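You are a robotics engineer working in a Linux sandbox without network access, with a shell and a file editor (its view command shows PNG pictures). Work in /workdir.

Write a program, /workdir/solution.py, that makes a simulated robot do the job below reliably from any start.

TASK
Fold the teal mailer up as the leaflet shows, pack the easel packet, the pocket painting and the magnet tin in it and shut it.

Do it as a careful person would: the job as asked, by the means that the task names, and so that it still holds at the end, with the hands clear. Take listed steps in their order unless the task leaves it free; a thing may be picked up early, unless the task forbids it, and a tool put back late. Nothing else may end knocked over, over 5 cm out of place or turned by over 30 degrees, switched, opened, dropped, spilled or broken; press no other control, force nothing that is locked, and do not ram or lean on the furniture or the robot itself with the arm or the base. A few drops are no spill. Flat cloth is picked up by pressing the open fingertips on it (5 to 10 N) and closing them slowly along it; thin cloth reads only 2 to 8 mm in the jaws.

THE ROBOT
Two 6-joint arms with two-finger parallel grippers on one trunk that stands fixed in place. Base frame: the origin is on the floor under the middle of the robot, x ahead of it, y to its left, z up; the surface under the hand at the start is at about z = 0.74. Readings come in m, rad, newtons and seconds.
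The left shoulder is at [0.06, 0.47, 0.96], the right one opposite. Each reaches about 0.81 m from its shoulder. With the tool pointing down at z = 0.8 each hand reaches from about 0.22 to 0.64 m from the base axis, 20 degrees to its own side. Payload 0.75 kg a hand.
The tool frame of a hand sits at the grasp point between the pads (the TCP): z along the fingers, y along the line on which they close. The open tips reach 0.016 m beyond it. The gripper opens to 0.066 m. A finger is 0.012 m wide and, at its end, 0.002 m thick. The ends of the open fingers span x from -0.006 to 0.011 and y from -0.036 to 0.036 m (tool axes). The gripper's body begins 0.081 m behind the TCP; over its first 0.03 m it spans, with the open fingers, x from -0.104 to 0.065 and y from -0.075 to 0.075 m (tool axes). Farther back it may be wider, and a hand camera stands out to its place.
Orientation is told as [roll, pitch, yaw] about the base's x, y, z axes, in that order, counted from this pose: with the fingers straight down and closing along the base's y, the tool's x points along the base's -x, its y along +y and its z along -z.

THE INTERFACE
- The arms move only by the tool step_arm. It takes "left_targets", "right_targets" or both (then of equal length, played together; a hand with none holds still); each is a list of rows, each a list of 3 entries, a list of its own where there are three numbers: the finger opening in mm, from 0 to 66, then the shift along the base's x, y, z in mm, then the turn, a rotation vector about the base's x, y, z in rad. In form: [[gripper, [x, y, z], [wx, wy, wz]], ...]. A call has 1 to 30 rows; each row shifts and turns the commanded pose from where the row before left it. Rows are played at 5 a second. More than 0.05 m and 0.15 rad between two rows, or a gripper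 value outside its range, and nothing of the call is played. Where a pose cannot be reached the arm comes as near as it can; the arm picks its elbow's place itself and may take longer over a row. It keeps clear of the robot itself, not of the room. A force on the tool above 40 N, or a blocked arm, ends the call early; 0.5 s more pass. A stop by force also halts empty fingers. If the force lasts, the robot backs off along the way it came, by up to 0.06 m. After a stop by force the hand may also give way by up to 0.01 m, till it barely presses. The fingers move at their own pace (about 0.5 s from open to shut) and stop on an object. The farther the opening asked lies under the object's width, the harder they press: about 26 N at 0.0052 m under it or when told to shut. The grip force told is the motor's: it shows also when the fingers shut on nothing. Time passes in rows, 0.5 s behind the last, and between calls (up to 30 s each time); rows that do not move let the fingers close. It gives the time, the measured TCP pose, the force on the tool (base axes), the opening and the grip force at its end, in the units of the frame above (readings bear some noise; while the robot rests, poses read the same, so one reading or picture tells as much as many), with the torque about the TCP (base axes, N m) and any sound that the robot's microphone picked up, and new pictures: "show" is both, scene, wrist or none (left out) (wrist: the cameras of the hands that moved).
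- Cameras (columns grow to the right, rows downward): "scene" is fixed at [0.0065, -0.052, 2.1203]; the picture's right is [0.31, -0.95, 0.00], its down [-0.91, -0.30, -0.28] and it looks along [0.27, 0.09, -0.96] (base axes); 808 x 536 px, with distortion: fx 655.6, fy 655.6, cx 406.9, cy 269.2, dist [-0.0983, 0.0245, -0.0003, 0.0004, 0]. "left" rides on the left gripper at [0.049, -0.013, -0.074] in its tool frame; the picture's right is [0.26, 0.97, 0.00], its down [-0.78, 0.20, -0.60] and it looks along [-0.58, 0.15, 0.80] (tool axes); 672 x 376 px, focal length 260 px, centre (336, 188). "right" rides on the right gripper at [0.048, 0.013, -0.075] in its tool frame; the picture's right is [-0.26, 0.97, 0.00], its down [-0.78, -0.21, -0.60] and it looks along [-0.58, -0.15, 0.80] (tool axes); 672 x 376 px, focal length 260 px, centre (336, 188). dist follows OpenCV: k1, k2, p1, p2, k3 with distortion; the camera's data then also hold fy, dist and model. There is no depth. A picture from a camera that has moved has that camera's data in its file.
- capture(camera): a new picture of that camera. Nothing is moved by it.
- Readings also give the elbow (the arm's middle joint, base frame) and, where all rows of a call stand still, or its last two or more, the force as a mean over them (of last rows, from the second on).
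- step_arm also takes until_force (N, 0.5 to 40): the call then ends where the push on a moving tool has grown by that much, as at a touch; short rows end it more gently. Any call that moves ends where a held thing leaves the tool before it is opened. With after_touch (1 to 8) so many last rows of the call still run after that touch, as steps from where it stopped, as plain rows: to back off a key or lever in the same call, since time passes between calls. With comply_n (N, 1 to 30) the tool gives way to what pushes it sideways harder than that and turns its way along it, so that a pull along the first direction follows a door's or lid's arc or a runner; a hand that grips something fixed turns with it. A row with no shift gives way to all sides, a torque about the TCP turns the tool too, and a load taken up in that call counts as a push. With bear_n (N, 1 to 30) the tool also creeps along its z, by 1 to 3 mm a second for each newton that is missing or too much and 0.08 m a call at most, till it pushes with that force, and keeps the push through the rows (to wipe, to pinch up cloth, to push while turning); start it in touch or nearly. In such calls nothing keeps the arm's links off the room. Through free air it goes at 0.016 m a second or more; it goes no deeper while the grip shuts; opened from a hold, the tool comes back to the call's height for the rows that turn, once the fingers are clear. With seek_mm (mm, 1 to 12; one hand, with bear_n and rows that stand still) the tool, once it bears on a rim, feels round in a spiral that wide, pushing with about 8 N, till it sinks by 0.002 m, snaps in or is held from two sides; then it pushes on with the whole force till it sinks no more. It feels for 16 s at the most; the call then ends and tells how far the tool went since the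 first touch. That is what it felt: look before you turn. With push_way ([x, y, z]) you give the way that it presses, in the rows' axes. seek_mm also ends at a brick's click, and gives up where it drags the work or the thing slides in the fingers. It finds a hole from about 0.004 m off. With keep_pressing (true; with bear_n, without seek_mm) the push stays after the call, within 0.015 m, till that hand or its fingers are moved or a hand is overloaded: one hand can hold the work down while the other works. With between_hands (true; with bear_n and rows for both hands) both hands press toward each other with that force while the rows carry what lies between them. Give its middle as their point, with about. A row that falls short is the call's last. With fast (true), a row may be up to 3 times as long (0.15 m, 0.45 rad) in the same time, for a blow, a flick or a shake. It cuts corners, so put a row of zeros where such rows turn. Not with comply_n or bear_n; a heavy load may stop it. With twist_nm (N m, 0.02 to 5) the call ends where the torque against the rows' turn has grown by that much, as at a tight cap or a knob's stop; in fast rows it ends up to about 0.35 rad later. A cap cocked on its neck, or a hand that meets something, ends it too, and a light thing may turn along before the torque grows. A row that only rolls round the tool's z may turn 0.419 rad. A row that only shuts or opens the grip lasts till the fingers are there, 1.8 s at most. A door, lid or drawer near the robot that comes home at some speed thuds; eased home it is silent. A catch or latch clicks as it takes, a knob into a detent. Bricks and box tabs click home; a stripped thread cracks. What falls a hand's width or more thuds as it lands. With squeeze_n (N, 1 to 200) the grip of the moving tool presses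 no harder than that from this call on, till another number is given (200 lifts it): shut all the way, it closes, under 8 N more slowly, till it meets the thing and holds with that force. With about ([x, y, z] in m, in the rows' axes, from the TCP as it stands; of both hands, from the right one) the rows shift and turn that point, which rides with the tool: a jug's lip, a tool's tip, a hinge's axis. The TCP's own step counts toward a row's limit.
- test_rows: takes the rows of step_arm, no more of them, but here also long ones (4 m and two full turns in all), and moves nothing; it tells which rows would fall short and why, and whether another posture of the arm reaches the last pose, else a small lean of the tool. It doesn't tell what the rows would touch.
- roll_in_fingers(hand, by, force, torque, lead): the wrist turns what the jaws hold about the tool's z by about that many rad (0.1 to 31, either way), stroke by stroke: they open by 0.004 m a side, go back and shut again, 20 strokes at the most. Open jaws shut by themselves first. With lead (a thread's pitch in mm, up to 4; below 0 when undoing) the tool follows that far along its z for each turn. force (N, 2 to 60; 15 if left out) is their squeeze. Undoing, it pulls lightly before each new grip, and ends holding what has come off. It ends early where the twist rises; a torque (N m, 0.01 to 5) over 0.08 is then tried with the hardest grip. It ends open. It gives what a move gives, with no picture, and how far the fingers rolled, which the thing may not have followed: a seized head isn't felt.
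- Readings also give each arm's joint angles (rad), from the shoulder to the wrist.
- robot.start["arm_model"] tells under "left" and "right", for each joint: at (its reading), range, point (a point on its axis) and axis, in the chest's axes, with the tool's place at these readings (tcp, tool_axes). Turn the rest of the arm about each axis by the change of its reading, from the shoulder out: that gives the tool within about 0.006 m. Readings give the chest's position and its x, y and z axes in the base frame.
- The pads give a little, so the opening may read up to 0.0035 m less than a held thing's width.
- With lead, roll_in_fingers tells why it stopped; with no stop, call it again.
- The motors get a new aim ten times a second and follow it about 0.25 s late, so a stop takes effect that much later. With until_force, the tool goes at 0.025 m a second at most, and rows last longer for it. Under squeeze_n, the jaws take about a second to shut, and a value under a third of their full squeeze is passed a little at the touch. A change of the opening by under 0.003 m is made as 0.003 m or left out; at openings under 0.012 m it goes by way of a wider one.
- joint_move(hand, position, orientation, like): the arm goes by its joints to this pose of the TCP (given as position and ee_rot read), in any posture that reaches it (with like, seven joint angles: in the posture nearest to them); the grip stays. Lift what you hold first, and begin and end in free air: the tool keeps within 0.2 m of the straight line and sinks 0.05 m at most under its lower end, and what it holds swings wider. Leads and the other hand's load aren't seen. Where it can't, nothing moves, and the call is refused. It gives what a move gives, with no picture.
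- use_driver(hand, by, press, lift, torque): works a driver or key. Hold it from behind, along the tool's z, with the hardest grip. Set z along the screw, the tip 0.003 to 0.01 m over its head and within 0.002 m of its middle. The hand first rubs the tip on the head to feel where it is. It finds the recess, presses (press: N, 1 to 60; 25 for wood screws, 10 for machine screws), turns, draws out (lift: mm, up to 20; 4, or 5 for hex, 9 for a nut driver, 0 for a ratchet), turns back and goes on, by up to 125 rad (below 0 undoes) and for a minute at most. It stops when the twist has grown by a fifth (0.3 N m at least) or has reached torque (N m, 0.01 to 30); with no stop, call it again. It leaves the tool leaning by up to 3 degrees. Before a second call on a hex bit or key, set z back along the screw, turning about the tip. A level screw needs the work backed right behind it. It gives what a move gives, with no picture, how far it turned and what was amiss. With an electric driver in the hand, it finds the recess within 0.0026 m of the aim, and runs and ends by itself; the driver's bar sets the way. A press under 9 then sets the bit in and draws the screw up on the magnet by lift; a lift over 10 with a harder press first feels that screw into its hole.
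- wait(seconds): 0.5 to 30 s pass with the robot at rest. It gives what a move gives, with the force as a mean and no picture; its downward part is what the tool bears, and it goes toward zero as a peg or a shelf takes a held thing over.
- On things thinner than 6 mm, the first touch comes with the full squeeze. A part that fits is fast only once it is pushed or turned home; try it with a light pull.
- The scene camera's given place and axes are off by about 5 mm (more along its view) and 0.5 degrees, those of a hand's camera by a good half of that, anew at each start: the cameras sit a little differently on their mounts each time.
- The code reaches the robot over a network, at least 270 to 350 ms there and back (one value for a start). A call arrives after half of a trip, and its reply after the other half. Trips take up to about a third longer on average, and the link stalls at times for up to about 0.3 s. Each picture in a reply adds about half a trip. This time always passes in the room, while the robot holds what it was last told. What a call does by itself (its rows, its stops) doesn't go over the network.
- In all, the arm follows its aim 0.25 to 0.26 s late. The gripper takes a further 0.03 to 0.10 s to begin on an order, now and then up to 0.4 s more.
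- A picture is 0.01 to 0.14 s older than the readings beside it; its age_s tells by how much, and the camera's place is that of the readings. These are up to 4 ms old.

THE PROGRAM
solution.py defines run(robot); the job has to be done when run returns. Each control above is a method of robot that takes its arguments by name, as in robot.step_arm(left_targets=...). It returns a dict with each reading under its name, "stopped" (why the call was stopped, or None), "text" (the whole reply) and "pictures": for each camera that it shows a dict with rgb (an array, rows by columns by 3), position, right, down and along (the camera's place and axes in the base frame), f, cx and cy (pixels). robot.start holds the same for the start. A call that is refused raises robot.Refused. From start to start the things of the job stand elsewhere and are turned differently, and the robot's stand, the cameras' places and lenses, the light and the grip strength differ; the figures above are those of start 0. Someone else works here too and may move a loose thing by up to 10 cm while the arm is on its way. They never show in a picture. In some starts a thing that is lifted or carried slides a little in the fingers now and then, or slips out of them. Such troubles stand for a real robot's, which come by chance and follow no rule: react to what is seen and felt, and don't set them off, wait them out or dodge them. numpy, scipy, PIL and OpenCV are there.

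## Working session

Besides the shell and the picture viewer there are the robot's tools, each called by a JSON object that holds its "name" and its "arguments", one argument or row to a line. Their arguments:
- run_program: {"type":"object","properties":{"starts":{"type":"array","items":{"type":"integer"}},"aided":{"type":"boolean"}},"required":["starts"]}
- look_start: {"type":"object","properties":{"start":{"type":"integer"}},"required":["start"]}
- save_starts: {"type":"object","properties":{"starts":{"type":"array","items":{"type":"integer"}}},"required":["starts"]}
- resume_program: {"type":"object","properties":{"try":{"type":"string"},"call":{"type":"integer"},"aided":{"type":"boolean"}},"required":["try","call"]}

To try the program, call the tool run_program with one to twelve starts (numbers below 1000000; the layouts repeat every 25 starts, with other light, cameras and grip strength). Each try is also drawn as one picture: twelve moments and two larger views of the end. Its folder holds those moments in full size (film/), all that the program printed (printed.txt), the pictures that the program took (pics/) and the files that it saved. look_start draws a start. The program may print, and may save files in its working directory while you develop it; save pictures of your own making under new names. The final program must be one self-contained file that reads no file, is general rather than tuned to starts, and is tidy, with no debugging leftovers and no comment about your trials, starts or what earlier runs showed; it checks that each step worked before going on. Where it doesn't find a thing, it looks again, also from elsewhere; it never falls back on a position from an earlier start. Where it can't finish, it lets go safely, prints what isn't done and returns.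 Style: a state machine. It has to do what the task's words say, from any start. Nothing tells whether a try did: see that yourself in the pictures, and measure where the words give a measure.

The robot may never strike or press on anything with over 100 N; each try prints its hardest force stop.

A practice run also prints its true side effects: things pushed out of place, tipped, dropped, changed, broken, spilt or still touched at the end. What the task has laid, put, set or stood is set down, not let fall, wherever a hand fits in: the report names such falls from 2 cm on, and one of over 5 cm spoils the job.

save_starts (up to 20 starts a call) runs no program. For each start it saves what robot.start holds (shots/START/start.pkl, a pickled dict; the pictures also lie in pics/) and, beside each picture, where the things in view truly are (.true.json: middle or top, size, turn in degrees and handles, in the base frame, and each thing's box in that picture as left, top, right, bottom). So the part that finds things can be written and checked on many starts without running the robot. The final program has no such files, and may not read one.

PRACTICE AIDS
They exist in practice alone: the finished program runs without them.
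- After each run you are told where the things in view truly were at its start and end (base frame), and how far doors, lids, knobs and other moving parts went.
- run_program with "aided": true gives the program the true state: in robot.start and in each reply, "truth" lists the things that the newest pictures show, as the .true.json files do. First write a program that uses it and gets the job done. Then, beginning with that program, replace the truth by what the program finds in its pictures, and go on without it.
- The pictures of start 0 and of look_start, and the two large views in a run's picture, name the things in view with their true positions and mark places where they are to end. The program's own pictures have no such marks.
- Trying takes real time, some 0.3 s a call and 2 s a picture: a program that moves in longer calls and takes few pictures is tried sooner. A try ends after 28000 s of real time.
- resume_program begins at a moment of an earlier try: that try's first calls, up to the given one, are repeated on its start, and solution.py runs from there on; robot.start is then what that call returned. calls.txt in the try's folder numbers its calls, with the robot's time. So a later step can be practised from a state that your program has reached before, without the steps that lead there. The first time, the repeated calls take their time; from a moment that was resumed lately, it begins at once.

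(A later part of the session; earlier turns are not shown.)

{"name": "run_program", "arguments": {
  "starts": [16,10,29,31,12,3,24,33,5,7,19,20],
  "aided": true
}}

```text
start 16: the program ran to its end; ended at 1172 s after 418 calls; force stops 1, the hardest at 50 N; side effects: none; picture: runs/057_start16/film.png
truly, at the start (base frame, m): teal mailer middle [0.329, 0.125, 0.75], turned -90.0 degrees; easel packet middle [0.388, -0.221, 0.757], turned 141.0 degrees; teal mailer inside top [0.333, 0.125, 0.752], turned -90.0 degrees; pocket painting middle [0.5, 0.474, 0.757], turned -174.0 degrees; magnet tin middle [0.516, 0.315, 0.757], turned -138.0 degrees; teal mailer right outer wall middle [0.329, 0.001, 0.75], turned to 0.0 degrees (shut 90.0, open 0.0); teal mailer right wall top middle [0.329, -0.036, 0.75], turned to -0.0 degrees (shut 90.0, open 0.0); teal mailer right back ear middle [0.416, 0.016, 0.75], turned to 0.0 degrees (shut 90.0, open 0.0); teal mailer right inner wall middle [0.329, -0.074, 0.75], turned to -0.0 degrees (shut 90.0, open 0.0); teal mailer right front ear middle [0.242, 0.016, 0.75], turned to -0.0 degrees (shut 90.0, open 0.0); teal mailer back wall middle [0.417, 0.125, 0.75], turned to -0.0 degrees (shut 90.0, open 0.0); packing board middle [0.409, 0.125, 0.744], turned -90.0 degrees; teal mailer right lid wing middle [0.504, 0.022, 0.75], turned to 0.0 degrees (shut 90.0, open 0.0); teal mailer front wall middle [0.241, 0.124, 0.75], turned to 0.0 degrees (shut 90.0, open 0.0); teal mailer left wall top middle [0.329, 0.285, 0.75], turned to -0.0 degrees (shut 90.0, open 0.0); teal mailer left inner wall middle [0.329, 0.323, 0.75], turned to -0.0 degrees (shut 90.0, open 0.0)
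truly, at the end (base frame, m): teal mailer left wall top middle [0.365, 0.071, 0.819], turned to 92.0 degrees (shut 90.0, open 0.0); teal mailer right wall top middle [0.367, -0.099, 0.82], turned to 87.7 degrees (shut 90.0, open 0.0); teal mailer left lid wing middle [0.367, 0.063, 0.792], turned to 89.2 degrees (shut 90.0, open 0.0); teal mailer left outer wall middle [0.365, 0.075, 0.785], turned to 89.6 degrees (shut 90.0, open 0.0); teal mailer left inner wall middle [0.365, 0.067, 0.785], turned to 87.4 degrees (shut 90.0, open 0.0); teal mailer right outer wall middle [0.368, -0.102, 0.785], turned to 89.6 degrees (shut 90.0, open 0.0); teal mailer right lid wing middle [0.369, -0.091, 0.792], turned to 89.2 degrees (shut 90.0, open 0.0); teal mailer right inner wall middle [0.367, -0.095, 0.786], turned to 91.7 degrees (shut 90.0, open 0.0); teal mailer lid middle [0.366, -0.014, 0.817], turned to 91.5 degrees (shut 90.0, open 0.0); packing board middle [0.41, 0.124, 0.744], turned -90.0 degrees; teal mailer front wall middle [0.312, -0.015, 0.785], turned to 89.3 degrees (shut 90.0, open 0.0); teal mailer tuck flap middle [0.315, -0.015, 0.784], turned to 88.2 degrees (shut 90.0, open 0.0); teal mailer back wall middle [0.419, -0.013, 0.785], turned to 91.1 degrees (shut 90.0, open 0.0)
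truly, parts that move: teal mailer right outer wall turns from 90 (shut) to 0 (open) degrees: 0 at the start, 0 to 90.5 on the way, 89.6 at the end; teal mailer right wall top turns from 90 (shut) to 0 (open) degrees: -0 at the start, -0.1 to 97.9 on the way, 87.7 at the end; teal mailer right back ear turns from 90 (shut) to 0 (open) degrees: 0 at the start, 0 to 154.8 on the way, 89.5 at the end; teal mailer right inner wall turns from 90 (shut) to 0 (open) degrees: -0 at the start, -0 to 105.5 on the way, 91.7 at the end; teal mailer right front ear turns from 90 (shut) to 0 (open) degrees: -0 at the start, -23.5 to 164.5 on the way, 89.5 at the end; teal mailer back wall turns from 90 (shut) to 0 (open) degrees: -0 at the start, -0.2 to 91.1 on the way, 91.1 at the end; teal mailer right lid wing turns from 90 (shut) to 0 (open) degrees: 0 at the start, 0 to 148.9 on the way, 89.2 at the end; teal mailer front wall turns from 90 (shut) to 0 (open) degrees: 0 at the start, 0 to 145.1 on the way, 89.3 at the end
                                                                                                                                                                                                                                                                                                                                                                                                                                                                                                                                                                                                                                                                                                                                                                                                                                                                                                                                                                                                                                                                                                                                                                                                                                                                                                                                                                                                                         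                                                                                                                                                                                                                                                                                                                                                                                                                                                                                                                                                                                                                                                                                                                                                                                                                                                                                                                                                                                                                                                                                                                                                                         .

start 10: the program ran to its end; ended at 1275 s after 470 calls; force stops 0; side effects: none; picture: runs/057_start10/film.png
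truly, at the start (base frame, m): teal mailer middle [0.287, -0.002, 0.75], turned -89.0 degrees; easel packet middle [0.396, -0.345, 0.757], turned -47.0 degrees; teal mailer inside top [0.291, -0.001, 0.752], turned -89.0 degrees; pocket painting middle [0.358, 0.333, 0.757], turned 109.0 degrees; magnet tin middle [0.464, 0.336, 0.757], turned -164.0 degrees; teal mailer right outer wall middle [0.289, -0.125, 0.75], turned to 0.0 degrees (shut 90.0, open 0.0); teal mailer right back ear middle [0.376, -0.109, 0.75], turned to 0.0 degrees (shut 90.0, open 0.0); teal mailer right wall top middle [0.289, -0.162, 0.75], turned to -0.0 degrees (shut 90.0, open 0.0); teal mailer right inner wall middle [0.29, -0.2, 0.75], turned to -0.0 degrees (shut 90.0, open 0.0); teal mailer back wall middle [0.376, -0.001, 0.75], turned to -0.0 degrees (shut 90.0, open 0.0); teal mailer right front ear middle [0.202, -0.111, 0.75], turned to -0.0 degrees (shut 90.0, open 0.0); teal mailer right lid wing middle [0.464, -0.102, 0.75], turned to 0.0 degrees (shut 90.0, open 0.0); packing board middle [0.367, -0.001, 0.744], turned -89.0 degrees; teal mailer left inner wall middle [0.285, 0.197, 0.75], turned to -0.0 degrees (shut 90.0, open 0.0); teal mailer left wall top middle [0.286, 0.159, 0.75], turned to -0.0 degrees (shut 90.0, open 0.0); teal mailer front wall middle [0.199, -0.002, 0.75], turned to 0.0 degrees (shut 90.0, open 0.0)
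truly, at the end (base frame, m): teal mailer right wall top middle [0.366, -0.086, 0.82], turned to 87.2 degrees (shut 90.0, open 0.0); teal mailer left wall top middle [0.353, 0.084, 0.82], turned to 89.3 degrees (shut 90.0, open 0.0); teal mailer right outer wall middle [0.366, -0.089, 0.785], turned to 89.6 degrees (shut 90.0, open 0.0); teal mailer right lid wing middle [0.367, -0.077, 0.792], turned to 90.0 degrees (shut 90.0, open 0.0); teal mailer right inner wall middle [0.366, -0.082, 0.786], turned to 92.2 degrees (shut 90.0, open 0.0); teal mailer left lid wing middle [0.355, 0.076, 0.792], turned to 89.2 degrees (shut 90.0, open 0.0); teal mailer left outer wall middle [0.352, 0.087, 0.785], turned to 89.6 degrees (shut 90.0, open 0.0); teal mailer left inner wall middle [0.353, 0.08, 0.786], turned to 90.1 degrees (shut 90.0, open 0.0); teal mailer lid middle [0.36, -0.001, 0.817], turned to 91.5 degrees (shut 90.0, open 0.0); teal mailer front wall middle [0.305, -0.005, 0.785], turned to 89.3 degrees (shut 90.0, open 0.0); teal mailer tuck flap middle [0.308, -0.005, 0.784], turned to 88.2 degrees (shut 90.0, open 0.0); teal mailer back wall middle [0.412, 0.003, 0.785], turned to 91.1 degrees (shut 90.0, open 0.0); packing board middle [0.369, -0.001, 0.744], turned -89.0 degrees
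truly, parts that move: teal mailer right outer wall turns from 90 (shut) to 0 (open) degrees: 0 at the start, 0 to 90.8 on the way, 89.6 at the end; teal mailer right back ear turns from 90 (shut) to 0 (open) degrees: 0 at the start, 0 to 157.2 on the way, 89.5 at the end; teal mailer right wall top turns from 90 (shut) to 0 (open) degrees: -0 at the start, -0.1 to 97.7 on the way, 87.2 at the end; teal mailer right inner wall turns from 90 (shut) to 0 (open) degrees: -0 at the start, -0 to 108.3 on the way, 92.2 at the end; teal mailer back wall turns from 90 (shut) to 0 (open) degrees: -0 at the start, -0 to 91.1 on the way, 91.1 at the end; teal mailer right front ear turns from 90 (shut) to 0 (open) degrees: -0 at the start, -20.2 to 165.8 on the way, 89.5 at the end; teal mailer right lid wing turns from 90 (shut) to 0 (open) degrees: 0 at the start, -1.8 to 154.9 on the way, 90 at the end; teal mailer left inner wall turns from 90 (shut) to 0 (open) degrees: -0 at the start, -0 to 105.6 on the way, 90.1 at the end
                                                                                                                                                                                                                                                                                                                                                                                                                                                                                                                                                                                                                                                                                                                                                                                                                                                                                                                                                                                                                                                                                                                                                                                                                                                                                                                                                                                                                   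                                                                                                                                                                                                                                                                                                                                                                                                                                                                                                                                                                                                                                                                                                                                                                                                                                                                                                                                                                                                                                                                                                                                                                               .

start 29: the program ran to its end; ended at 1097 s after 410 calls; force stops 0; side effects: none; picture: runs/057_start29/film.png
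truly, at the start (base frame, m): teal mailer middle [0.272, 0.058, 0.75], turned -90.0 degrees; easel packet middle [0.423, -0.292, 0.757], turned 98.0 degrees; teal mailer inside top [0.276, 0.058, 0.752], turned -90.0 degrees; pocket painting middle [0.421, 0.414, 0.757], turned -57.0 degrees; magnet tin middle [0.473, 0.247, 0.757], turned 162.0 degrees; teal mailer right back ear middle [0.36, -0.05, 0.75], turned to 0.0 degrees (shut 90.0, open 0.0); teal mailer right outer wall middle [0.273, -0.065, 0.75], turned to -0.0 degrees (shut 90.0, open 0.0); teal mailer right wall top middle [0.273, -0.103, 0.75], turned to -0.0 degrees (shut 90.0, open 0.0); teal mailer right inner wall middle [0.273, -0.14, 0.75], turned to 0.0 degrees (shut 90.0, open 0.0); teal mailer right lid wing middle [0.448, -0.043, 0.75], turned to 0.0 degrees (shut 90.0, open 0.0); teal mailer back wall middle [0.36, 0.059, 0.75], turned to -0.0 degrees (shut 90.0, open 0.0); packing board middle [0.352, 0.059, 0.744], turned -90.0 degrees; teal mailer right front ear middle [0.185, -0.051, 0.75], turned to -0.0 degrees (shut 90.0, open 0.0); teal mailer lid middle [0.447, 0.06, 0.75], turned to -0.0 degrees (shut 90.0, open 0.0); teal mailer front wall middle [0.183, 0.058, 0.75], turned to 0.0 degrees (shut 90.0, open 0.0); teal mailer left back ear middle [0.358, 0.168, 0.75], turned to 0.0 degrees (shut 90.0, open 0.0)
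truly, at the end (base frame, m): teal mailer right wall top middle [0.365, -0.102, 0.82], turned to 86.8 degrees (shut 90.0, open 0.0); teal mailer left wall top middle [0.355, 0.068, 0.82], turned to 86.9 degrees (shut 90.0, open 0.0); teal mailer right lid wing middle [0.367, -0.094, 0.792], turned to 89.2 degrees (shut 90.0, open 0.0); teal mailer right outer wall middle [0.365, -0.106, 0.785], turned to 89.6 degrees (shut 90.0, open 0.0); teal mailer right inner wall middle [0.365, -0.099, 0.786], turned to 92.6 degrees (shut 90.0, open 0.0); teal mailer left lid wing middle [0.357, 0.06, 0.792], turned to 89.2 degrees (shut 90.0, open 0.0); teal mailer left outer wall middle [0.354, 0.071, 0.785], turned to 89.6 degrees (shut 90.0, open 0.0); teal mailer left inner wall middle [0.355, 0.064, 0.786], turned to 92.5 degrees (shut 90.0, open 0.0); teal mailer lid middle [0.36, -0.017, 0.817], turned to 91.5 degrees (shut 90.0, open 0.0); teal mailer front wall middle [0.306, -0.021, 0.785], turned to 89.3 degrees (shut 90.0, open 0.0); teal mailer tuck flap middle [0.309, -0.021, 0.784], turned to 88.1 degrees (shut 90.0, open 0.0); packing board middle [0.354, 0.059, 0.744], turned -89.0 degrees; teal mailer back wall middle [0.413, -0.014, 0.785], turned to 91.0 degrees (shut 90.0, open 0.0); mailer leaflet middle [0.708, 0.099, 0.873], turned -90.0 degrees
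truly, parts that move: teal mailer right back ear turns from 90 (shut) to 0 (open) degrees: 0 at the start, 0 to 158.6 on the way, 89.5 at the end; teal mailer right outer wall turns from 90 (shut) to 0 (open) degrees: -0 at the start, -0 to 90.6 on the way, 89.6 at the end; teal mailer right wall top turns from 90 (shut) to 0 (open) degrees: -0 at the start, -0.2 to 98.1 on the way, 86.8 at the end; teal mailer right inner wall turns from 90 (shut) to 0 (open) degrees: 0 at the start, 0 to 105 on the way, 92.6 at the end; teal mailer right lid wing turns from 90 (shut) to 0 (open) degrees: 0 at the start, 0 to 150.3 on the way, 89.2 at the end; teal mailer back wall turns from 90 (shut) to 0 (open) degrees: -0 at the start, -0 to 91.1 on the way, 91 at the end; teal mailer right front ear turns from 90 (shut) to 0 (open) degrees: -0 at the start, -24.7 to 165.6 on the way, 89.5 at the end; teal mailer lid turns from 90 (shut) to 0 (open) degrees: -0 at the start, -1.8 to 91.5 on the way, 91.5 at the end
                                                                                                                                                                                                                                                                                                                                                                                                                                                                                                                                                                                                                                                                                                                                                                                                                                                                                                                                                                                                                                                                                                                                                                                                                                                                                                                                                                                                                                   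                                                                                                                                                                                                                                                                                                                                                                                                                                                                                                                                                                                                                                                                                                                                                                                                                                                                                                                                                                                                                                                                                                                                                               .

start 31: the program ran to its end; ended at 1136 s after 419 calls; force stops 0; side effects: none; picture: runs/057_start31/film.png
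truly, at the start (base frame, m): teal mailer middle [0.281, -0.047, 0.75], turned -89.0 degrees; easel packet middle [0.31, -0.363, 0.757], turned 64.0 degrees; teal mailer inside top [0.285, -0.047, 0.752], turned -89.0 degrees; pocket painting middle [0.347, 0.314, 0.757], turned -161.0 degrees; magnet tin middle [0.438, 0.247, 0.757], turned 168.0 degrees; teal mailer left wall top middle [0.278, 0.113, 0.75], turned to -0.0 degrees (shut 90.0, open 0.0); teal mailer left inner wall middle [0.277, 0.151, 0.75], turned to -0.0 degrees (shut 90.0, open 0.0); teal mailer left back ear middle [0.366, 0.063, 0.75], turned to 0.0 degrees (shut 90.0, open 0.0); teal mailer left outer wall middle [0.279, 0.076, 0.75], turned to 0.0 degrees (shut 90.0, open 0.0); teal mailer left lid wing middle [0.454, 0.058, 0.75], turned to 0.0 degrees (shut 90.0, open 0.0); teal mailer left front ear middle [0.192, 0.06, 0.75], turned to -0.0 degrees (shut 90.0, open 0.0); teal mailer right back ear middle [0.369, -0.155, 0.75], turned to 0.0 degrees (shut 90.0, open 0.0); teal mailer right outer wall middle [0.283, -0.17, 0.75], turned to 0.0 degrees (shut 90.0, open 0.0); teal mailer back wall middle [0.369, -0.046, 0.75], turned to -0.0 degrees (shut 90.0, open 0.0); packing board middle [0.361, -0.046, 0.744], turned -89.0 degrees; teal mailer right wall top middle [0.283, -0.208, 0.75], turned to -0.0 degrees (shut 90.0, open 0.0)
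truly, at the end (base frame, m): teal mailer right wall top middle [0.382, -0.094, 0.82], turned to 86.2 degrees (shut 90.0, open 0.0); teal mailer left wall top middle [0.367, 0.076, 0.82], turned to 85.9 degrees (shut 90.0, open 0.0); teal mailer right lid wing middle [0.383, -0.086, 0.792], turned to 89.2 degrees (shut 90.0, open 0.0); teal mailer right outer wall middle [0.382, -0.098, 0.785], turned to 89.6 degrees (shut 90.0, open 0.0); teal mailer right inner wall middle [0.381, -0.09, 0.786], turned to 93.2 degrees (shut 90.0, open 0.0); teal mailer left outer wall middle [0.366, 0.079, 0.785], turned to 89.6 degrees (shut 90.0, open 0.0); teal mailer left lid wing middle [0.369, 0.065, 0.792], turned to 94.9 degrees (shut 90.0, open 0.0); teal mailer left inner wall middle [0.367, 0.072, 0.786], turned to 93.5 degrees (shut 90.0, open 0.0); teal mailer lid middle [0.375, -0.009, 0.817], turned to 91.5 degrees (shut 90.0, open 0.0); teal mailer front wall middle [0.32, -0.014, 0.785], turned to 89.3 degrees (shut 90.0, open 0.0); teal mailer tuck flap middle [0.323, -0.014, 0.784], turned to 88.1 degrees (shut 90.0, open 0.0); packing board middle [0.362, -0.046, 0.744], turned -89.0 degrees; teal mailer back wall middle [0.427, -0.005, 0.785], turned to 91.0 degrees (shut 90.0, open 0.0); mailer leaflet middle [0.728, -0.121, 0.873], turned -88.0 degrees
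truly, parts that move: teal mailer left wall top turns from 90 (shut) to 0 (open) degrees: -0 at the start, -0.3 to 98.2 on the way, 85.9 at the end; teal mailer left inner wall turns from 90 (shut) to 0 (open) degrees: -0 at the start, -0 to 104.1 on the way, 93.5 at the end; teal mailer left back ear turns from 90 (shut) to 0 (open) degrees: 0 at the start, 0 to 157.5 on the way, 89.5 at the end; teal mailer left outer wall turns from 90 (shut) to 0 (open) degrees: 0 at the start, 0 to 90.4 on the way, 89.6 at the end; teal mailer left lid wing turns from 90 (shut) to 0 (open) degrees: 0 at the start, 0 to 161.2 on the way, 94.9 at the end; teal mailer left front ear turns from 90 (shut) to 0 (open) degrees: -0 at the start, -21 to 160.4 on the way, 89.5 at the end; teal mailer right back ear turns from 90 (shut) to 0 (open) degrees: 0 at the start, 0 to 157.6 on the way, 89.5 at the end; teal mailer right outer wall turns from 90 (shut) to 0 (open) degrees: 0 at the start, 0 to 90.6 on the way, 89.6 at the end
                                                                                                                                                                                                                                                                                                                                                                                                                                                                                                                                                                                                                                                                                                                                                                                                                                                                                                                                                                                                                                                                                                                                                                                                                                                                                                                                                                                                                          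                                                                                                                                                                                                                                                                                                                                                                                                                                                                                                                                                                                                                                                                                                                                                                                                                                                                                                                                                                                                                                                                                                                                                                        .

start 12: the program ran to its end; ended at 1235 s after 443 calls; force stops 0; side effects: none; picture: runs/057_start12/film.png
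truly, at the start (base frame, m): teal mailer middle [0.336, -0.09, 0.75], turned -89.0 degrees; easel packet middle [0.495, -0.293, 0.757], turned 173.0 degrees; teal mailer inside top [0.34, -0.089, 0.752], turned -89.0 degrees; pocket painting middle [0.376, 0.207, 0.757], turned 61.0 degrees; magnet tin middle [0.503, 0.089, 0.757], turned -89.0 degrees; teal mailer left inner wall middle [0.334, 0.109, 0.75], turned to -0.0 degrees (shut 90.0, open 0.0); teal mailer left wall top middle [0.334, 0.071, 0.75], turned to -0.0 degrees (shut 90.0, open 0.0); teal mailer left front ear middle [0.248, 0.018, 0.75], turned to -0.0 degrees (shut 90.0, open 0.0); teal mailer left outer wall middle [0.335, 0.033, 0.75], turned to 0.0 degrees (shut 90.0, open 0.0); teal mailer right wall top middle [0.338, -0.25, 0.75], turned to -0.0 degrees (shut 90.0, open 0.0); teal mailer right outer wall middle [0.338, -0.213, 0.75], turned to 0.0 degrees (shut 90.0, open 0.0); teal mailer right inner wall middle [0.339, -0.288, 0.75], turned to -0.0 degrees (shut 90.0, open 0.0); teal mailer right back ear middle [0.425, -0.197, 0.75], turned to 0.0 degrees (shut 90.0, open 0.0); teal mailer right front ear middle [0.251, -0.2, 0.75], turned to -0.0 degrees (shut 90.0, open 0.0); teal mailer left back ear middle [0.422, 0.02, 0.75], turned to 0.0 degrees (shut 90.0, open 0.0); teal mailer front wall middle [0.248, -0.091, 0.75], turned to 0.0 degrees (shut 90.0, open 0.0)
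truly, at the end (base frame, m): teal mailer left wall top middle [0.363, 0.074, 0.819], turned to 93.7 degrees (shut 90.0, open 0.0); teal mailer right wall top middle [0.377, -0.096, 0.82], turned to 86.0 degrees (shut 90.0, open 0.0); teal mailer left outer wall middle [0.363, 0.077, 0.785], turned to 89.6 degrees (shut 90.0, open 0.0); teal mailer left lid wing middle [0.366, 0.066, 0.792], turned to 90.5 degrees (shut 90.0, open 0.0); teal mailer left inner wall middle [0.364, 0.07, 0.785], turned to 85.7 degrees (shut 90.0, open 0.0); teal mailer right outer wall middle [0.378, -0.099, 0.785], turned to 89.6 degrees (shut 90.0, open 0.0); teal mailer right lid wing middle [0.378, -0.085, 0.792], turned to 94.7 degrees (shut 90.0, open 0.0); teal mailer right inner wall middle [0.377, -0.092, 0.786], turned to 93.4 degrees (shut 90.0, open 0.0); teal mailer lid middle [0.371, -0.011, 0.817], turned to 91.5 degrees (shut 90.0, open 0.0); teal mailer front wall middle [0.316, -0.015, 0.785], turned to 89.3 degrees (shut 90.0, open 0.0); teal mailer tuck flap middle [0.319, -0.015, 0.784], turned to 88.1 degrees (shut 90.0, open 0.0); packing board middle [0.418, -0.089, 0.744], turned -89.0 degrees; teal mailer back wall middle [0.423, -0.006, 0.785], turned to 91.0 degrees (shut 90.0, open 0.0)
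truly, parts that move: teal mailer left inner wall turns from 90 (shut) to 0 (open) degrees: -0 at the start, -0 to 104.6 on the way, 85.7 at the end; teal mailer left wall top turns from 90 (shut) to 0 (open) degrees: -0 at the start, -0 to 99.4 on the way, 93.7 at the end; teal mailer left front ear turns from 90 (shut) to 0 (open) degrees: -0 at the start, -20.2 to 163.4 on the way, 89.5 at the end; teal mailer left outer wall turns from 90 (shut) to 0 (open) degrees: 0 at the start, 0 to 90.4 on the way, 89.6 at the end; teal mailer right wall top turns from 90 (shut) to 0 (open) degrees: -0 at the start, -0 to 97.6 on the way, 86 at the end; teal mailer right outer wall turns from 90 (shut) to 0 (open) degrees: 0 at the start, 0 to 90.5 on the way, 89.6 at the end; teal mailer right inner wall turns from 90 (shut) to 0 (open) degrees: -0 at the start, -0 to 108.5 on the way, 93.4 at the end; teal mailer right back ear turns from 90 (shut) to 0 (open) degrees: 0 at the start, 0 to 159 on the way, 89.5 at the end
                                                                                                                                                                                                                                                                                                                                                                                                                                                                                                                                                                                                                                                                                                                                                                                                                                                                                                                                                                                                                                                                                                                                                                                                                                                                                                                                                                                                                       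                                                                                                                                                                                                                                                                                                                                                                                                                                                                                                                                                                                                                                                                                                                                                                                                                                                                                                                                                                                                                                                                                                                                                                           .

start 3: the program ran to its end; ended at 479 s after 179 calls; force stops 0; side effects: order box is still touched; picture: runs/057_start3/film.png
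truly, at the start (base frame, m): teal mailer middle [0.328, 0.042, 0.75], turned -89.0 degrees; easel packet middle [0.493, -0.237, 0.757], turned 29.0 degrees; teal mailer inside top [0.332, 0.042, 0.752], turned -89.0 degrees; pocket painting middle [0.434, 0.395, 0.757], turned -113.0 degrees; magnet tin middle [0.43, 0.292, 0.757], turned 68.0 degrees; teal mailer right outer wall middle [0.329, -0.081, 0.75], turned to 0.0 degrees (shut 90.0, open 0.0); teal mailer right wall top middle [0.329, -0.119, 0.75], turned to -0.0 degrees (shut 90.0, open 0.0); teal mailer right back ear middle [0.416, -0.066, 0.75], turned to 0.0 degrees (shut 90.0, open 0.0); teal mailer right inner wall middle [0.33, -0.156, 0.75], turned to -0.0 degrees (shut 90.0, open 0.0); teal mailer left inner wall middle [0.326, 0.24, 0.75], turned to -0.0 degrees (shut 90.0, open 0.0); teal mailer right front ear middle [0.242, -0.068, 0.75], turned to -0.0 degrees (shut 90.0, open 0.0); teal mailer left wall top middle [0.326, 0.203, 0.75], turned to -0.0 degrees (shut 90.0, open 0.0); teal mailer left back ear middle [0.414, 0.151, 0.75], turned to 0.0 degrees (shut 90.0, open 0.0); teal mailer back wall middle [0.416, 0.042, 0.75], turned to -0.0 degrees (shut 90.0, open 0.0); teal mailer left outer wall middle [0.327, 0.165, 0.75], turned to 0.0 degrees (shut 90.0, open 0.0); packing board middle [0.408, 0.042, 0.744], turned -89.0 degrees
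truly, at the end (base frame, m): teal mailer middle [0.404, 0.003, 0.75], turned -90.0 degrees; easel packet middle [0.449, -0.317, 0.757], turned 28.0 degrees; teal mailer inside top [0.408, 0.003, 0.752], turned -90.0 degrees; pocket painting middle [0.435, 0.394, 0.757], turned -113.0 degrees; magnet tin middle [0.49, 0.294, 0.757], turned 65.0 degrees; packing board middle [0.409, 0.042, 0.744], turned -89.0 degrees; teal mailer left back ear middle [0.467, 0.088, 0.791], turned to 90.0 degrees (shut 90.0, open 0.0); teal mailer back wall middle [0.484, 0.003, 0.774], turned to 42.5 degrees (shut 90.0, open 0.0); teal mailer left outer wall middle [0.404, 0.126, 0.751], turned to 0.0 degrees (shut 90.0, open 0.0); teal mailer front wall middle [0.318, 0.003, 0.76], turned to 15.5 degrees (shut 90.0, open 0.0); teal mailer left front ear middle [0.318, 0.112, 0.759], turned to 0.2 degrees (shut 90.0, open 0.0); teal mailer left wall top middle [0.404, 0.164, 0.751], turned to 0.0 degrees (shut 90.0, open 0.0); teal mailer right back ear middle [0.467, -0.082, 0.791], turned to 89.8 degrees (shut 90.0, open 0.0); teal mailer lid middle [0.548, 0.003, 0.832], turned to -0.0 degrees (shut 90.0, open 0.0); teal mailer right outer wall middle [0.405, -0.12, 0.75], turned to -0.0 degrees (shut 90.0, open 0.0); teal mailer left inner wall middle [0.404, 0.201, 0.751], turned to 0.0 degrees (shut 90.0, open 0.0)
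truly, parts that move: teal mailer right outer wall turns from 90 (shut) to 0 (open) degrees: 0 at the start, 0 to 0 on the way, -0 at the end; teal mailer right wall top turns from 90 (shut) to 0 (open) degrees: -0 at the start, -0 to -0 on the way, 0 at the end; teal mailer right back ear turns from 90 (shut) to 0 (open) degrees: 0 at the start, 0 to 155.6 on the way, 89.8 at the end; teal mailer right inner wall turns from 90 (shut) to 0 (open) degrees: -0 at the start, -0 to -0 on the way, 0 at the end; teal mailer left inner wall turns from 90 (shut) to 0 (open) degrees: -0 at the start, -0 to -0 on the way, 0 at the end; teal mailer right front ear turns from 90 (shut) to 0 (open) degrees: -0 at the start, -0 to -0 on the way, 0 at the end; teal mailer left wall top turns from 90 (shut) to 0 (open) degrees: -0 at the start, -0 to -0 on the way, 0 at the end; teal mailer left back ear turns from 90 (shut) to 0 (open) degrees: 0 at the start, 0 to 157.9 on the way, 90 at the end
                                                                                                                                                                                                                                                                                                                                                                                                                                                                                                                                                                                                                                                                                                                                                                                                                                                                                                                                                                                                                                                                                                                                                                                                                                                                                                                                                                                                                                                         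                                                                                                                                                                                                                                                                                                                                                                                                                                                                                                                                                                                                                                                                                                                                                                                                                                                                                                                                                                                                                                                                                                                                         .

start 24: the program ran to its end; ended at 457 s after 176 calls; force stops 0; side effects: order easel is still touched; picture: runs/057_start24/film.png
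truly, at the start (base frame, m): teal mailer middle [0.328, 0.115, 0.75], turned -89.0 degrees; easel packet middle [0.486, -0.139, 0.757], turned 136.0 degrees; teal mailer inside top [0.332, 0.115, 0.752], turned -89.0 degrees; pocket painting middle [0.539, 0.453, 0.757], turned -149.0 degrees; magnet tin middle [0.389, 0.446, 0.757], turned 73.0 degrees; teal mailer right outer wall middle [0.33, -0.008, 0.75], turned to 0.0 degrees (shut 90.0, open 0.0); teal mailer right wall top middle [0.331, -0.046, 0.75], turned to -0.0 degrees (shut 90.0, open 0.0); teal mailer right inner wall middle [0.331, -0.083, 0.75], turned to -0.0 degrees (shut 90.0, open 0.0); teal mailer right back ear middle [0.417, 0.008, 0.75], turned to 0.0 degrees (shut 90.0, open 0.0); teal mailer right front ear middle [0.243, 0.005, 0.75], turned to -0.0 degrees (shut 90.0, open 0.0); teal mailer back wall middle [0.417, 0.117, 0.75], turned to -0.0 degrees (shut 90.0, open 0.0); packing board middle [0.408, 0.116, 0.744], turned -89.0 degrees; teal mailer right lid wing middle [0.505, 0.015, 0.75], turned to 0.0 degrees (shut 90.0, open 0.0); teal mailer front wall middle [0.24, 0.113, 0.75], turned to 0.0 degrees (shut 90.0, open 0.0); teal mailer lid middle [0.504, 0.118, 0.75], turned to -0.0 degrees (shut 90.0, open 0.0); teal mailer left inner wall middle [0.325, 0.313, 0.75], turned to -0.0 degrees (shut 90.0, open 0.0)
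truly, at the end (base frame, m): teal mailer middle [0.435, 0.007, 0.751], turned -78.0 degrees; easel packet middle [0.576, -0.21, 0.757], turned 112.0 degrees; teal mailer inside top [0.439, 0.008, 0.752], turned -78.0 degrees; pocket painting middle [0.54, 0.452, 0.757], turned -149.0 degrees; magnet tin middle [0.39, 0.446, 0.757], turned 73.0 degrees; teal mailer right inner wall middle [0.475, -0.187, 0.751], turned to -0.0 degrees (shut 90.0, open 0.0); teal mailer right wall top middle [0.468, -0.151, 0.751], turned to 0.0 degrees (shut 90.0, open 0.0); teal mailer right lid wing middle [0.601, -0.064, 0.826], turned to 0.0 degrees (shut 90.0, open 0.0); teal mailer right outer wall middle [0.46, -0.114, 0.751], turned to 0.0 degrees (shut 90.0, open 0.0); teal mailer right back ear middle [0.516, -0.064, 0.79], turned to 89.2 degrees (shut 90.0, open 0.0); teal mailer right front ear middle [0.372, -0.118, 0.751], turned to 0.1 degrees (shut 90.0, open 0.0); mailer leaflet middle [0.774, -0.034, 0.873], turned -90.0 degrees; teal mailer back wall middle [0.515, 0.023, 0.772], turned to 39.0 degrees (shut 90.0, open 0.0); teal mailer lid middle [0.581, 0.037, 0.826], turned to -0.4 degrees (shut 90.0, open 0.0); teal mailer tuck flap middle [0.645, 0.05, 0.878], turned to -0.0 degrees (shut 90.0, open 0.0); teal mailer left inner wall middle [0.395, 0.201, 0.751], turned to 0.0 degrees (shut 90.0, open 0.0)
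truly, parts that move: teal mailer right outer wall turns from 90 (shut) to 0 (open) degrees: 0 at the start, 0 to 0.1 on the way, 0 at the end; teal mailer right wall top turns from 90 (shut) to 0 (open) degrees: -0 at the start, -0 to -0 on the way, 0 at the end; teal mailer right inner wall turns from 90 (shut) to 0 (open) degrees: -0 at the start, -0 to -0 on the way, -0 at the end; teal mailer right back ear turns from 90 (shut) to 0 (open) degrees: 0 at the start, 0 to 155.1 on the way, 89.2 at the end; teal mailer right front ear turns from 90 (shut) to 0 (open) degrees: -0 at the start, -0 to 0.1 on the way, 0.1 at the end; teal mailer back wall turns from 90 (shut) to 0 (open) degrees: -0 at the start, -0.1 to 85.9 on the way, 39 at the end; teal mailer right lid wing turns from 90 (shut) to 0 (open) degrees: 0 at the start, 0 to 0 on the way, 0 at the end; teal mailer front wall turns from 90 (shut) to 0 (open) degrees: 0 at the start, -0.1 to 13.3 on the way, -0.1 at the end
                                                                                                                                                                                                                                                                                                                                                                                                                                                                                                                                                                                                                                                                                                                                                                                                                                                                                                                                                                                                                                                                                                                                                                                                                                                                                                                                                                                                                                                      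                                                                                                                                                                                                                                                                                                                                                                                                                                                                                                                                                                                                                                                                                                                                                                                                                                                                                                                                                                                                                                                                                                                                            .

start 33: the program ran to its end; ended at 1082 s after 396 calls; force stops 0; side effects: none; picture: runs/057_start33/film.png
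truly, at the start (base frame, m): teal mailer middle [0.273, 0.005, 0.75], turned -90.0 degrees; easel packet middle [0.348, -0.351, 0.757], turned -173.0 degrees; teal mailer inside top [0.277, 0.005, 0.752], turned -90.0 degrees; pocket painting middle [0.345, 0.352, 0.757], turned -26.0 degrees; magnet tin middle [0.501, 0.315, 0.757], turned 59.0 degrees; teal mailer right back ear middle [0.36, -0.104, 0.75], turned to 0.0 degrees (shut 90.0, open 0.0); teal mailer right outer wall middle [0.273, -0.118, 0.75], turned to 0.0 degrees (shut 90.0, open 0.0); teal mailer right wall top middle [0.272, -0.155, 0.75], turned to -0.0 degrees (shut 90.0, open 0.0); teal mailer left inner wall middle [0.273, 0.204, 0.75], turned to -0.0 degrees (shut 90.0, open 0.0); teal mailer right inner wall middle [0.272, -0.193, 0.75], turned to -0.0 degrees (shut 90.0, open 0.0); teal mailer right lid wing middle [0.448, -0.097, 0.75], turned to 0.0 degrees (shut 90.0, open 0.0); teal mailer back wall middle [0.361, 0.005, 0.75], turned to -0.0 degrees (shut 90.0, open 0.0); teal mailer left wall top middle [0.273, 0.166, 0.75], turned to -0.0 degrees (shut 90.0, open 0.0); packing board middle [0.353, 0.005, 0.744], turned -90.0 degrees; teal mailer left back ear middle [0.36, 0.114, 0.75], turned to 0.0 degrees (shut 90.0, open 0.0); teal mailer right front ear middle [0.185, -0.103, 0.75], turned to -0.0 degrees (shut 90.0, open 0.0)
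truly, at the end (base frame, m): teal mailer right wall top middle [0.389, -0.099, 0.82], turned to 84.8 degrees (shut 90.0, open 0.0); teal mailer left wall top middle [0.369, 0.07, 0.819], turned to 93.8 degrees (shut 90.0, open 0.0); teal mailer right outer wall middle [0.389, -0.103, 0.785], turned to 89.6 degrees (shut 90.0, open 0.0); teal mailer right lid wing middle [0.389, -0.091, 0.792], turned to 89.6 degrees (shut 90.0, open 0.0); teal mailer left lid wing middle [0.372, 0.062, 0.792], turned to 89.1 degrees (shut 90.0, open 0.0); teal mailer left outer wall middle [0.369, 0.073, 0.785], turned to 89.6 degrees (shut 90.0, open 0.0); teal mailer right inner wall middle [0.388, -0.096, 0.786], turned to 94.6 degrees (shut 90.0, open 0.0); teal mailer left inner wall middle [0.37, 0.066, 0.785], turned to 85.6 degrees (shut 90.0, open 0.0); teal mailer lid middle [0.379, -0.015, 0.817], turned to 91.5 degrees (shut 90.0, open 0.0); teal mailer front wall middle [0.325, -0.021, 0.785], turned to 89.3 degrees (shut 90.0, open 0.0); teal mailer tuck flap middle [0.328, -0.021, 0.784], turned to 88.1 degrees (shut 90.0, open 0.0); packing board middle [0.354, 0.005, 0.744], turned -90.0 degrees; teal mailer back wall middle [0.432, -0.009, 0.785], turned to 91.0 degrees (shut 90.0, open 0.0); mailer leaflet middle [0.722, 0.063, 0.873], turned -96.0 degrees
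truly, parts that move: teal mailer right back ear turns from 90 (shut) to 0 (open) degrees: 0 at the start, 0 to 157.8 on the way, 89.5 at the end; teal mailer right outer wall turns from 90 (shut) to 0 (open) degrees: 0 at the start, 0 to 90.5 on the way, 89.6 at the end; teal mailer right wall top turns from 90 (shut) to 0 (open) degrees: -0 at the start, -0 to 94.9 on the way, 84.8 at the end; teal mailer left inner wall turns from 90 (shut) to 0 (open) degrees: -0 at the start, -0 to 103.9 on the way, 85.6 at the end; teal mailer right inner wall turns from 90 (shut) to 0 (open) degrees: -0 at the start, -0 to 107.8 on the way, 94.6 at the end; teal mailer right lid wing turns from 90 (shut) to 0 (open) degrees: 0 at the start, 0 to 154.4 on the way, 89.6 at the end; teal mailer back wall turns from 90 (shut) to 0 (open) degrees: -0 at the start, -0.2 to 91.1 on the way, 91 at the end; teal mailer left wall top turns from 90 (shut) to 0 (open) degrees: -0 at the start, -0.1 to 99.1 on the way, 93.8 at the end
                                                                                                                                                                                                                                                                                                                                                                                                                                                                                                                                                                                                                                                                                                                                                                                                                                                                                                                                                                                                                                                                                                                                                                                                                                                                                                                                                                                                                          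                                                                                                                                                                                                                                                                                                                                                                                                                                                                                                                                                                                                                                                                                                                                                                                                                                                                                                                                                                                                                                                                                                                                                                        .

start 5: the program ran to its end; ended at 1142 s after 410 calls; force stops 0; side effects: none; picture: runs/057_start5/film.png
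truly, at the start (base frame, m): teal mailer middle [0.327, 0.072, 0.75], turned -90.0 degrees; easel packet middle [0.444, -0.104, 0.757], turned 6.0 degrees; teal mailer inside top [0.331, 0.073, 0.752], turned -90.0 degrees; pocket painting middle [0.562, 0.339, 0.757], turned 31.0 degrees; magnet tin middle [0.419, 0.419, 0.757], turned -1.0 degrees; teal mailer right outer wall middle [0.327, -0.051, 0.75], turned to 0.0 degrees (shut 90.0, open 0.0); teal mailer right wall top middle [0.327, -0.088, 0.75], turned to -0.0 degrees (shut 90.0, open 0.0); teal mailer right back ear middle [0.414, -0.036, 0.75], turned to 0.0 degrees (shut 90.0, open 0.0); teal mailer right inner wall middle [0.327, -0.126, 0.75], turned to -0.0 degrees (shut 90.0, open 0.0); teal mailer right front ear middle [0.24, -0.037, 0.75], turned to -0.0 degrees (shut 90.0, open 0.0); teal mailer back wall middle [0.416, 0.073, 0.75], turned to -0.0 degrees (shut 90.0, open 0.0); teal mailer left inner wall middle [0.327, 0.271, 0.75], turned to -0.0 degrees (shut 90.0, open 0.0); packing board middle [0.407, 0.073, 0.744], turned -90.0 degrees; teal mailer right lid wing middle [0.502, -0.03, 0.75], turned to 0.0 degrees (shut 90.0, open 0.0); teal mailer front wall middle [0.239, 0.072, 0.75], turned to 0.0 degrees (shut 90.0, open 0.0); teal mailer left wall top middle [0.327, 0.233, 0.75], turned to -0.0 degrees (shut 90.0, open 0.0)
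truly, at the end (base frame, m): teal mailer left wall top middle [0.372, 0.084, 0.82], turned to 85.0 degrees (shut 90.0, open 0.0); teal mailer right wall top middle [0.397, -0.085, 0.82], turned to 85.2 degrees (shut 90.0, open 0.0); teal mailer right outer wall middle [0.398, -0.088, 0.785], turned to 89.6 degrees (shut 90.0, open 0.0); teal mailer left outer wall middle [0.372, 0.087, 0.785], turned to 89.6 degrees (shut 90.0, open 0.0); teal mailer left lid wing middle [0.375, 0.076, 0.792], turned to 89.3 degrees (shut 90.0, open 0.0); teal mailer right lid wing middle [0.398, -0.075, 0.792], turned to 93.0 degrees (shut 90.0, open 0.0); teal mailer right inner wall middle [0.397, -0.081, 0.786], turned to 94.2 degrees (shut 90.0, open 0.0); teal mailer left inner wall middle [0.373, 0.08, 0.786], turned to 94.4 degrees (shut 90.0, open 0.0); teal mailer lid middle [0.385, -0.001, 0.817], turned to 91.5 degrees (shut 90.0, open 0.0); teal mailer front wall middle [0.331, -0.009, 0.785], turned to 89.3 degrees (shut 90.0, open 0.0); teal mailer tuck flap middle [0.334, -0.008, 0.784], turned to 88.2 degrees (shut 90.0, open 0.0); packing board middle [0.409, 0.072, 0.744], turned -90.0 degrees; teal mailer back wall middle [0.438, 0.007, 0.785], turned to 91.1 degrees (shut 90.0, open 0.0)
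truly, parts that move: teal mailer right outer wall turns from 90 (shut) to 0 (open) degrees: 0 at the start, 0 to 90.5 on the way, 89.6 at the end; teal mailer right wall top turns from 90 (shut) to 0 (open) degrees: -0 at the start, -0.2 to 98.6 on the way, 85.2 at the end; teal mailer right back ear turns from 90 (shut) to 0 (open) degrees: 0 at the start, 0 to 155.4 on the way, 89.5 at the end; teal mailer right inner wall turns from 90 (shut) to 0 (open) degrees: -0 at the start, -0 to 108.6 on the way, 94.2 at the end; teal mailer right front ear turns from 90 (shut) to 0 (open) degrees: -0 at the start, -25.9 to 161.1 on the way, 89.5 at the end; teal mailer back wall turns from 90 (shut) to 0 (open) degrees: -0 at the start, -0.2 to 91.1 on the way, 91.1 at the end; teal mailer left inner wall turns from 90 (shut) to 0 (open) degrees: -0 at the start, -0 to 105.3 on the way, 94.4 at the end; teal mailer right lid wing turns from 90 (shut) to 0 (open) degrees: 0 at the start, 0 to 159.1 on the way, 93 at the end
                                                                                                                                                                                                                                                                                                                                                                                                                                                                                                                                                                                                                                                                                                                                                                                                                                                                                                                                                                                                                                                                                                                                                                                                                                                                                                                                                                                                                    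                                                                                                                                                                                                                                                                                                                                                                                                                                                                                                                                                                                                                                                                                                                                                                                                                                                                                                                                                                                                                                                                                                                                                                              .

start 7: the program ran to its end; ended at 1218 s after 436 calls; force stops 0; side effects: none; picture: runs/057_start7/film.png
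truly, at the start (base frame, m): teal mailer middle [0.335, -0.022, 0.75], turned -89.0 degrees; easel packet middle [0.506, -0.343, 0.757], turned 120.0 degrees; teal mailer inside top [0.339, -0.022, 0.752], turned -89.0 degrees; pocket painting middle [0.376, 0.3, 0.757], turned -100.0 degrees; magnet tin middle [0.545, 0.206, 0.757], turned 7.0 degrees; teal mailer right outer wall middle [0.337, -0.145, 0.75], turned to 0.0 degrees (shut 90.0, open 0.0); teal mailer right wall top middle [0.338, -0.183, 0.75], turned to -0.0 degrees (shut 90.0, open 0.0); teal mailer right front ear middle [0.249, -0.132, 0.75], turned to -0.0 degrees (shut 90.0, open 0.0); teal mailer right inner wall middle [0.338, -0.22, 0.75], turned to -0.0 degrees (shut 90.0, open 0.0); teal mailer right back ear middle [0.424, -0.129, 0.75], turned to 0.0 degrees (shut 90.0, open 0.0); teal mailer front wall middle [0.246, -0.023, 0.75], turned to 0.0 degrees (shut 90.0, open 0.0); teal mailer back wall middle [0.423, -0.02, 0.75], turned to -0.0 degrees (shut 90.0, open 0.0); packing board middle [0.415, -0.02, 0.744], turned -89.0 degrees; teal mailer right lid wing middle [0.512, -0.121, 0.75], turned to 0.0 degrees (shut 90.0, open 0.0); teal mailer left front ear middle [0.246, 0.086, 0.75], turned to -0.0 degrees (shut 90.0, open 0.0); teal mailer left outer wall middle [0.332, 0.101, 0.75], turned to 0.0 degrees (shut 90.0, open 0.0)
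truly, at the end (base frame, m): teal mailer right wall top middle [0.377, -0.094, 0.82], turned to 86.8 degrees (shut 90.0, open 0.0); teal mailer left wall top middle [0.36, 0.076, 0.82], turned to 85.4 degrees (shut 90.0, open 0.0); teal mailer right outer wall middle [0.377, -0.097, 0.785], turned to 89.6 degrees (shut 90.0, open 0.0); teal mailer right lid wing middle [0.378, -0.085, 0.792], turned to 90.4 degrees (shut 90.0, open 0.0); teal mailer right inner wall middle [0.376, -0.09, 0.786], turned to 92.6 degrees (shut 90.0, open 0.0); teal mailer left lid wing middle [0.363, 0.068, 0.792], turned to 89.2 degrees (shut 90.0, open 0.0); teal mailer left outer wall middle [0.36, 0.079, 0.785], turned to 89.6 degrees (shut 90.0, open 0.0); teal mailer left inner wall middle [0.361, 0.072, 0.786], turned to 94.0 degrees (shut 90.0, open 0.0); teal mailer lid middle [0.369, -0.009, 0.817], turned to 91.5 degrees (shut 90.0, open 0.0); teal mailer front wall middle [0.314, -0.014, 0.785], turned to 89.3 degrees (shut 90.0, open 0.0); teal mailer tuck flap middle [0.317, -0.014, 0.784], turned to 88.1 degrees (shut 90.0, open 0.0); teal mailer back wall middle [0.422, -0.004, 0.785], turned to 91.0 degrees (shut 90.0, open 0.0); packing board middle [0.418, -0.021, 0.744], turned -89.0 degrees
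truly, parts that move: teal mailer right outer wall turns from 90 (shut) to 0 (open) degrees: 0 at the start, 0 to 90.7 on the way, 89.6 at the end; teal mailer right wall top turns from 90 (shut) to 0 (open) degrees: -0 at the start, -0.1 to 98.6 on the way, 86.8 at the end; teal mailer right front ear turns from 90 (shut) to 0 (open) degrees: -0 at the start, -23.8 to 164.4 on the way, 89.5 at the end; teal mailer right inner wall turns from 90 (shut) to 0 (open) degrees: -0 at the start, -0 to 106.2 on the way, 92.6 at the end; teal mailer right back ear turns from 90 (shut) to 0 (open) degrees: 0 at the start, 0 to 155.4 on the way, 89.5 at the end; teal mailer front wall turns from 90 (shut) to 0 (open) degrees: 0 at the start, 0 to 145.2 on the way, 89.3 at the end; teal mailer back wall turns from 90 (shut) to 0 (open) degrees: -0 at the start, -0 to 91.1 on the way, 91 at the end; teal mailer right lid wing turns from 90 (shut) to 0 (open) degrees: 0 at the start, 0 to 155.7 on the way, 90.4 at the end
                                                                                                                                                                                                                                                                                                                                                                                                                                                                                                                                                                                                                                                                                                                                                                                                                                                                                                                                                                                                                                                                                                                                                                                                                                                                                                                                                                                                                             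                                                                                                                                                                                                                                                                                                                                                                                                                                                                                                                                                                                                                                                                                                                                                                                                                                                                                                                                                                                                                                                                                                                                                                     .

start 19: the program ran to its end; ended at 693 s after 211 calls; force stops 0; side effects: order box is still touched; picture: runs/057_start19/film.png
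truly, at the start (base frame, m): teal mailer middle [0.327, -0.049, 0.75], turned -90.0 degrees; easel packet middle [0.466, -0.268, 0.757], turned -116.0 degrees; teal mailer inside top [0.331, -0.049, 0.752], turned -90.0 degrees; pocket painting middle [0.393, 0.288, 0.757], turned -45.0 degrees; magnet tin middle [0.482, 0.27, 0.757], turned -4.0 degrees; teal mailer front wall middle [0.239, -0.048, 0.75], turned to 0.0 degrees (shut 90.0, open 0.0); teal mailer right front ear middle [0.24, -0.157, 0.75], turned to -0.0 degrees (shut 90.0, open 0.0); teal mailer right outer wall middle [0.327, -0.172, 0.75], turned to 0.0 degrees (shut 90.0, open 0.0); teal mailer left wall top middle [0.328, 0.112, 0.75], turned to -0.0 degrees (shut 90.0, open 0.0); teal mailer left front ear middle [0.241, 0.06, 0.75], turned to -0.0 degrees (shut 90.0, open 0.0); teal mailer left inner wall middle [0.328, 0.149, 0.75], turned to -0.0 degrees (shut 90.0, open 0.0); teal mailer left outer wall middle [0.328, 0.074, 0.75], turned to 0.0 degrees (shut 90.0, open 0.0); teal mailer right wall top middle [0.327, -0.21, 0.75], turned to -0.0 degrees (shut 90.0, open 0.0); teal mailer right back ear middle [0.414, -0.158, 0.75], turned to 0.0 degrees (shut 90.0, open 0.0); teal mailer back wall middle [0.416, -0.049, 0.75], turned to -0.0 degrees (shut 90.0, open 0.0); teal mailer right inner wall middle [0.326, -0.247, 0.75], turned to -0.0 degrees (shut 90.0, open 0.0)
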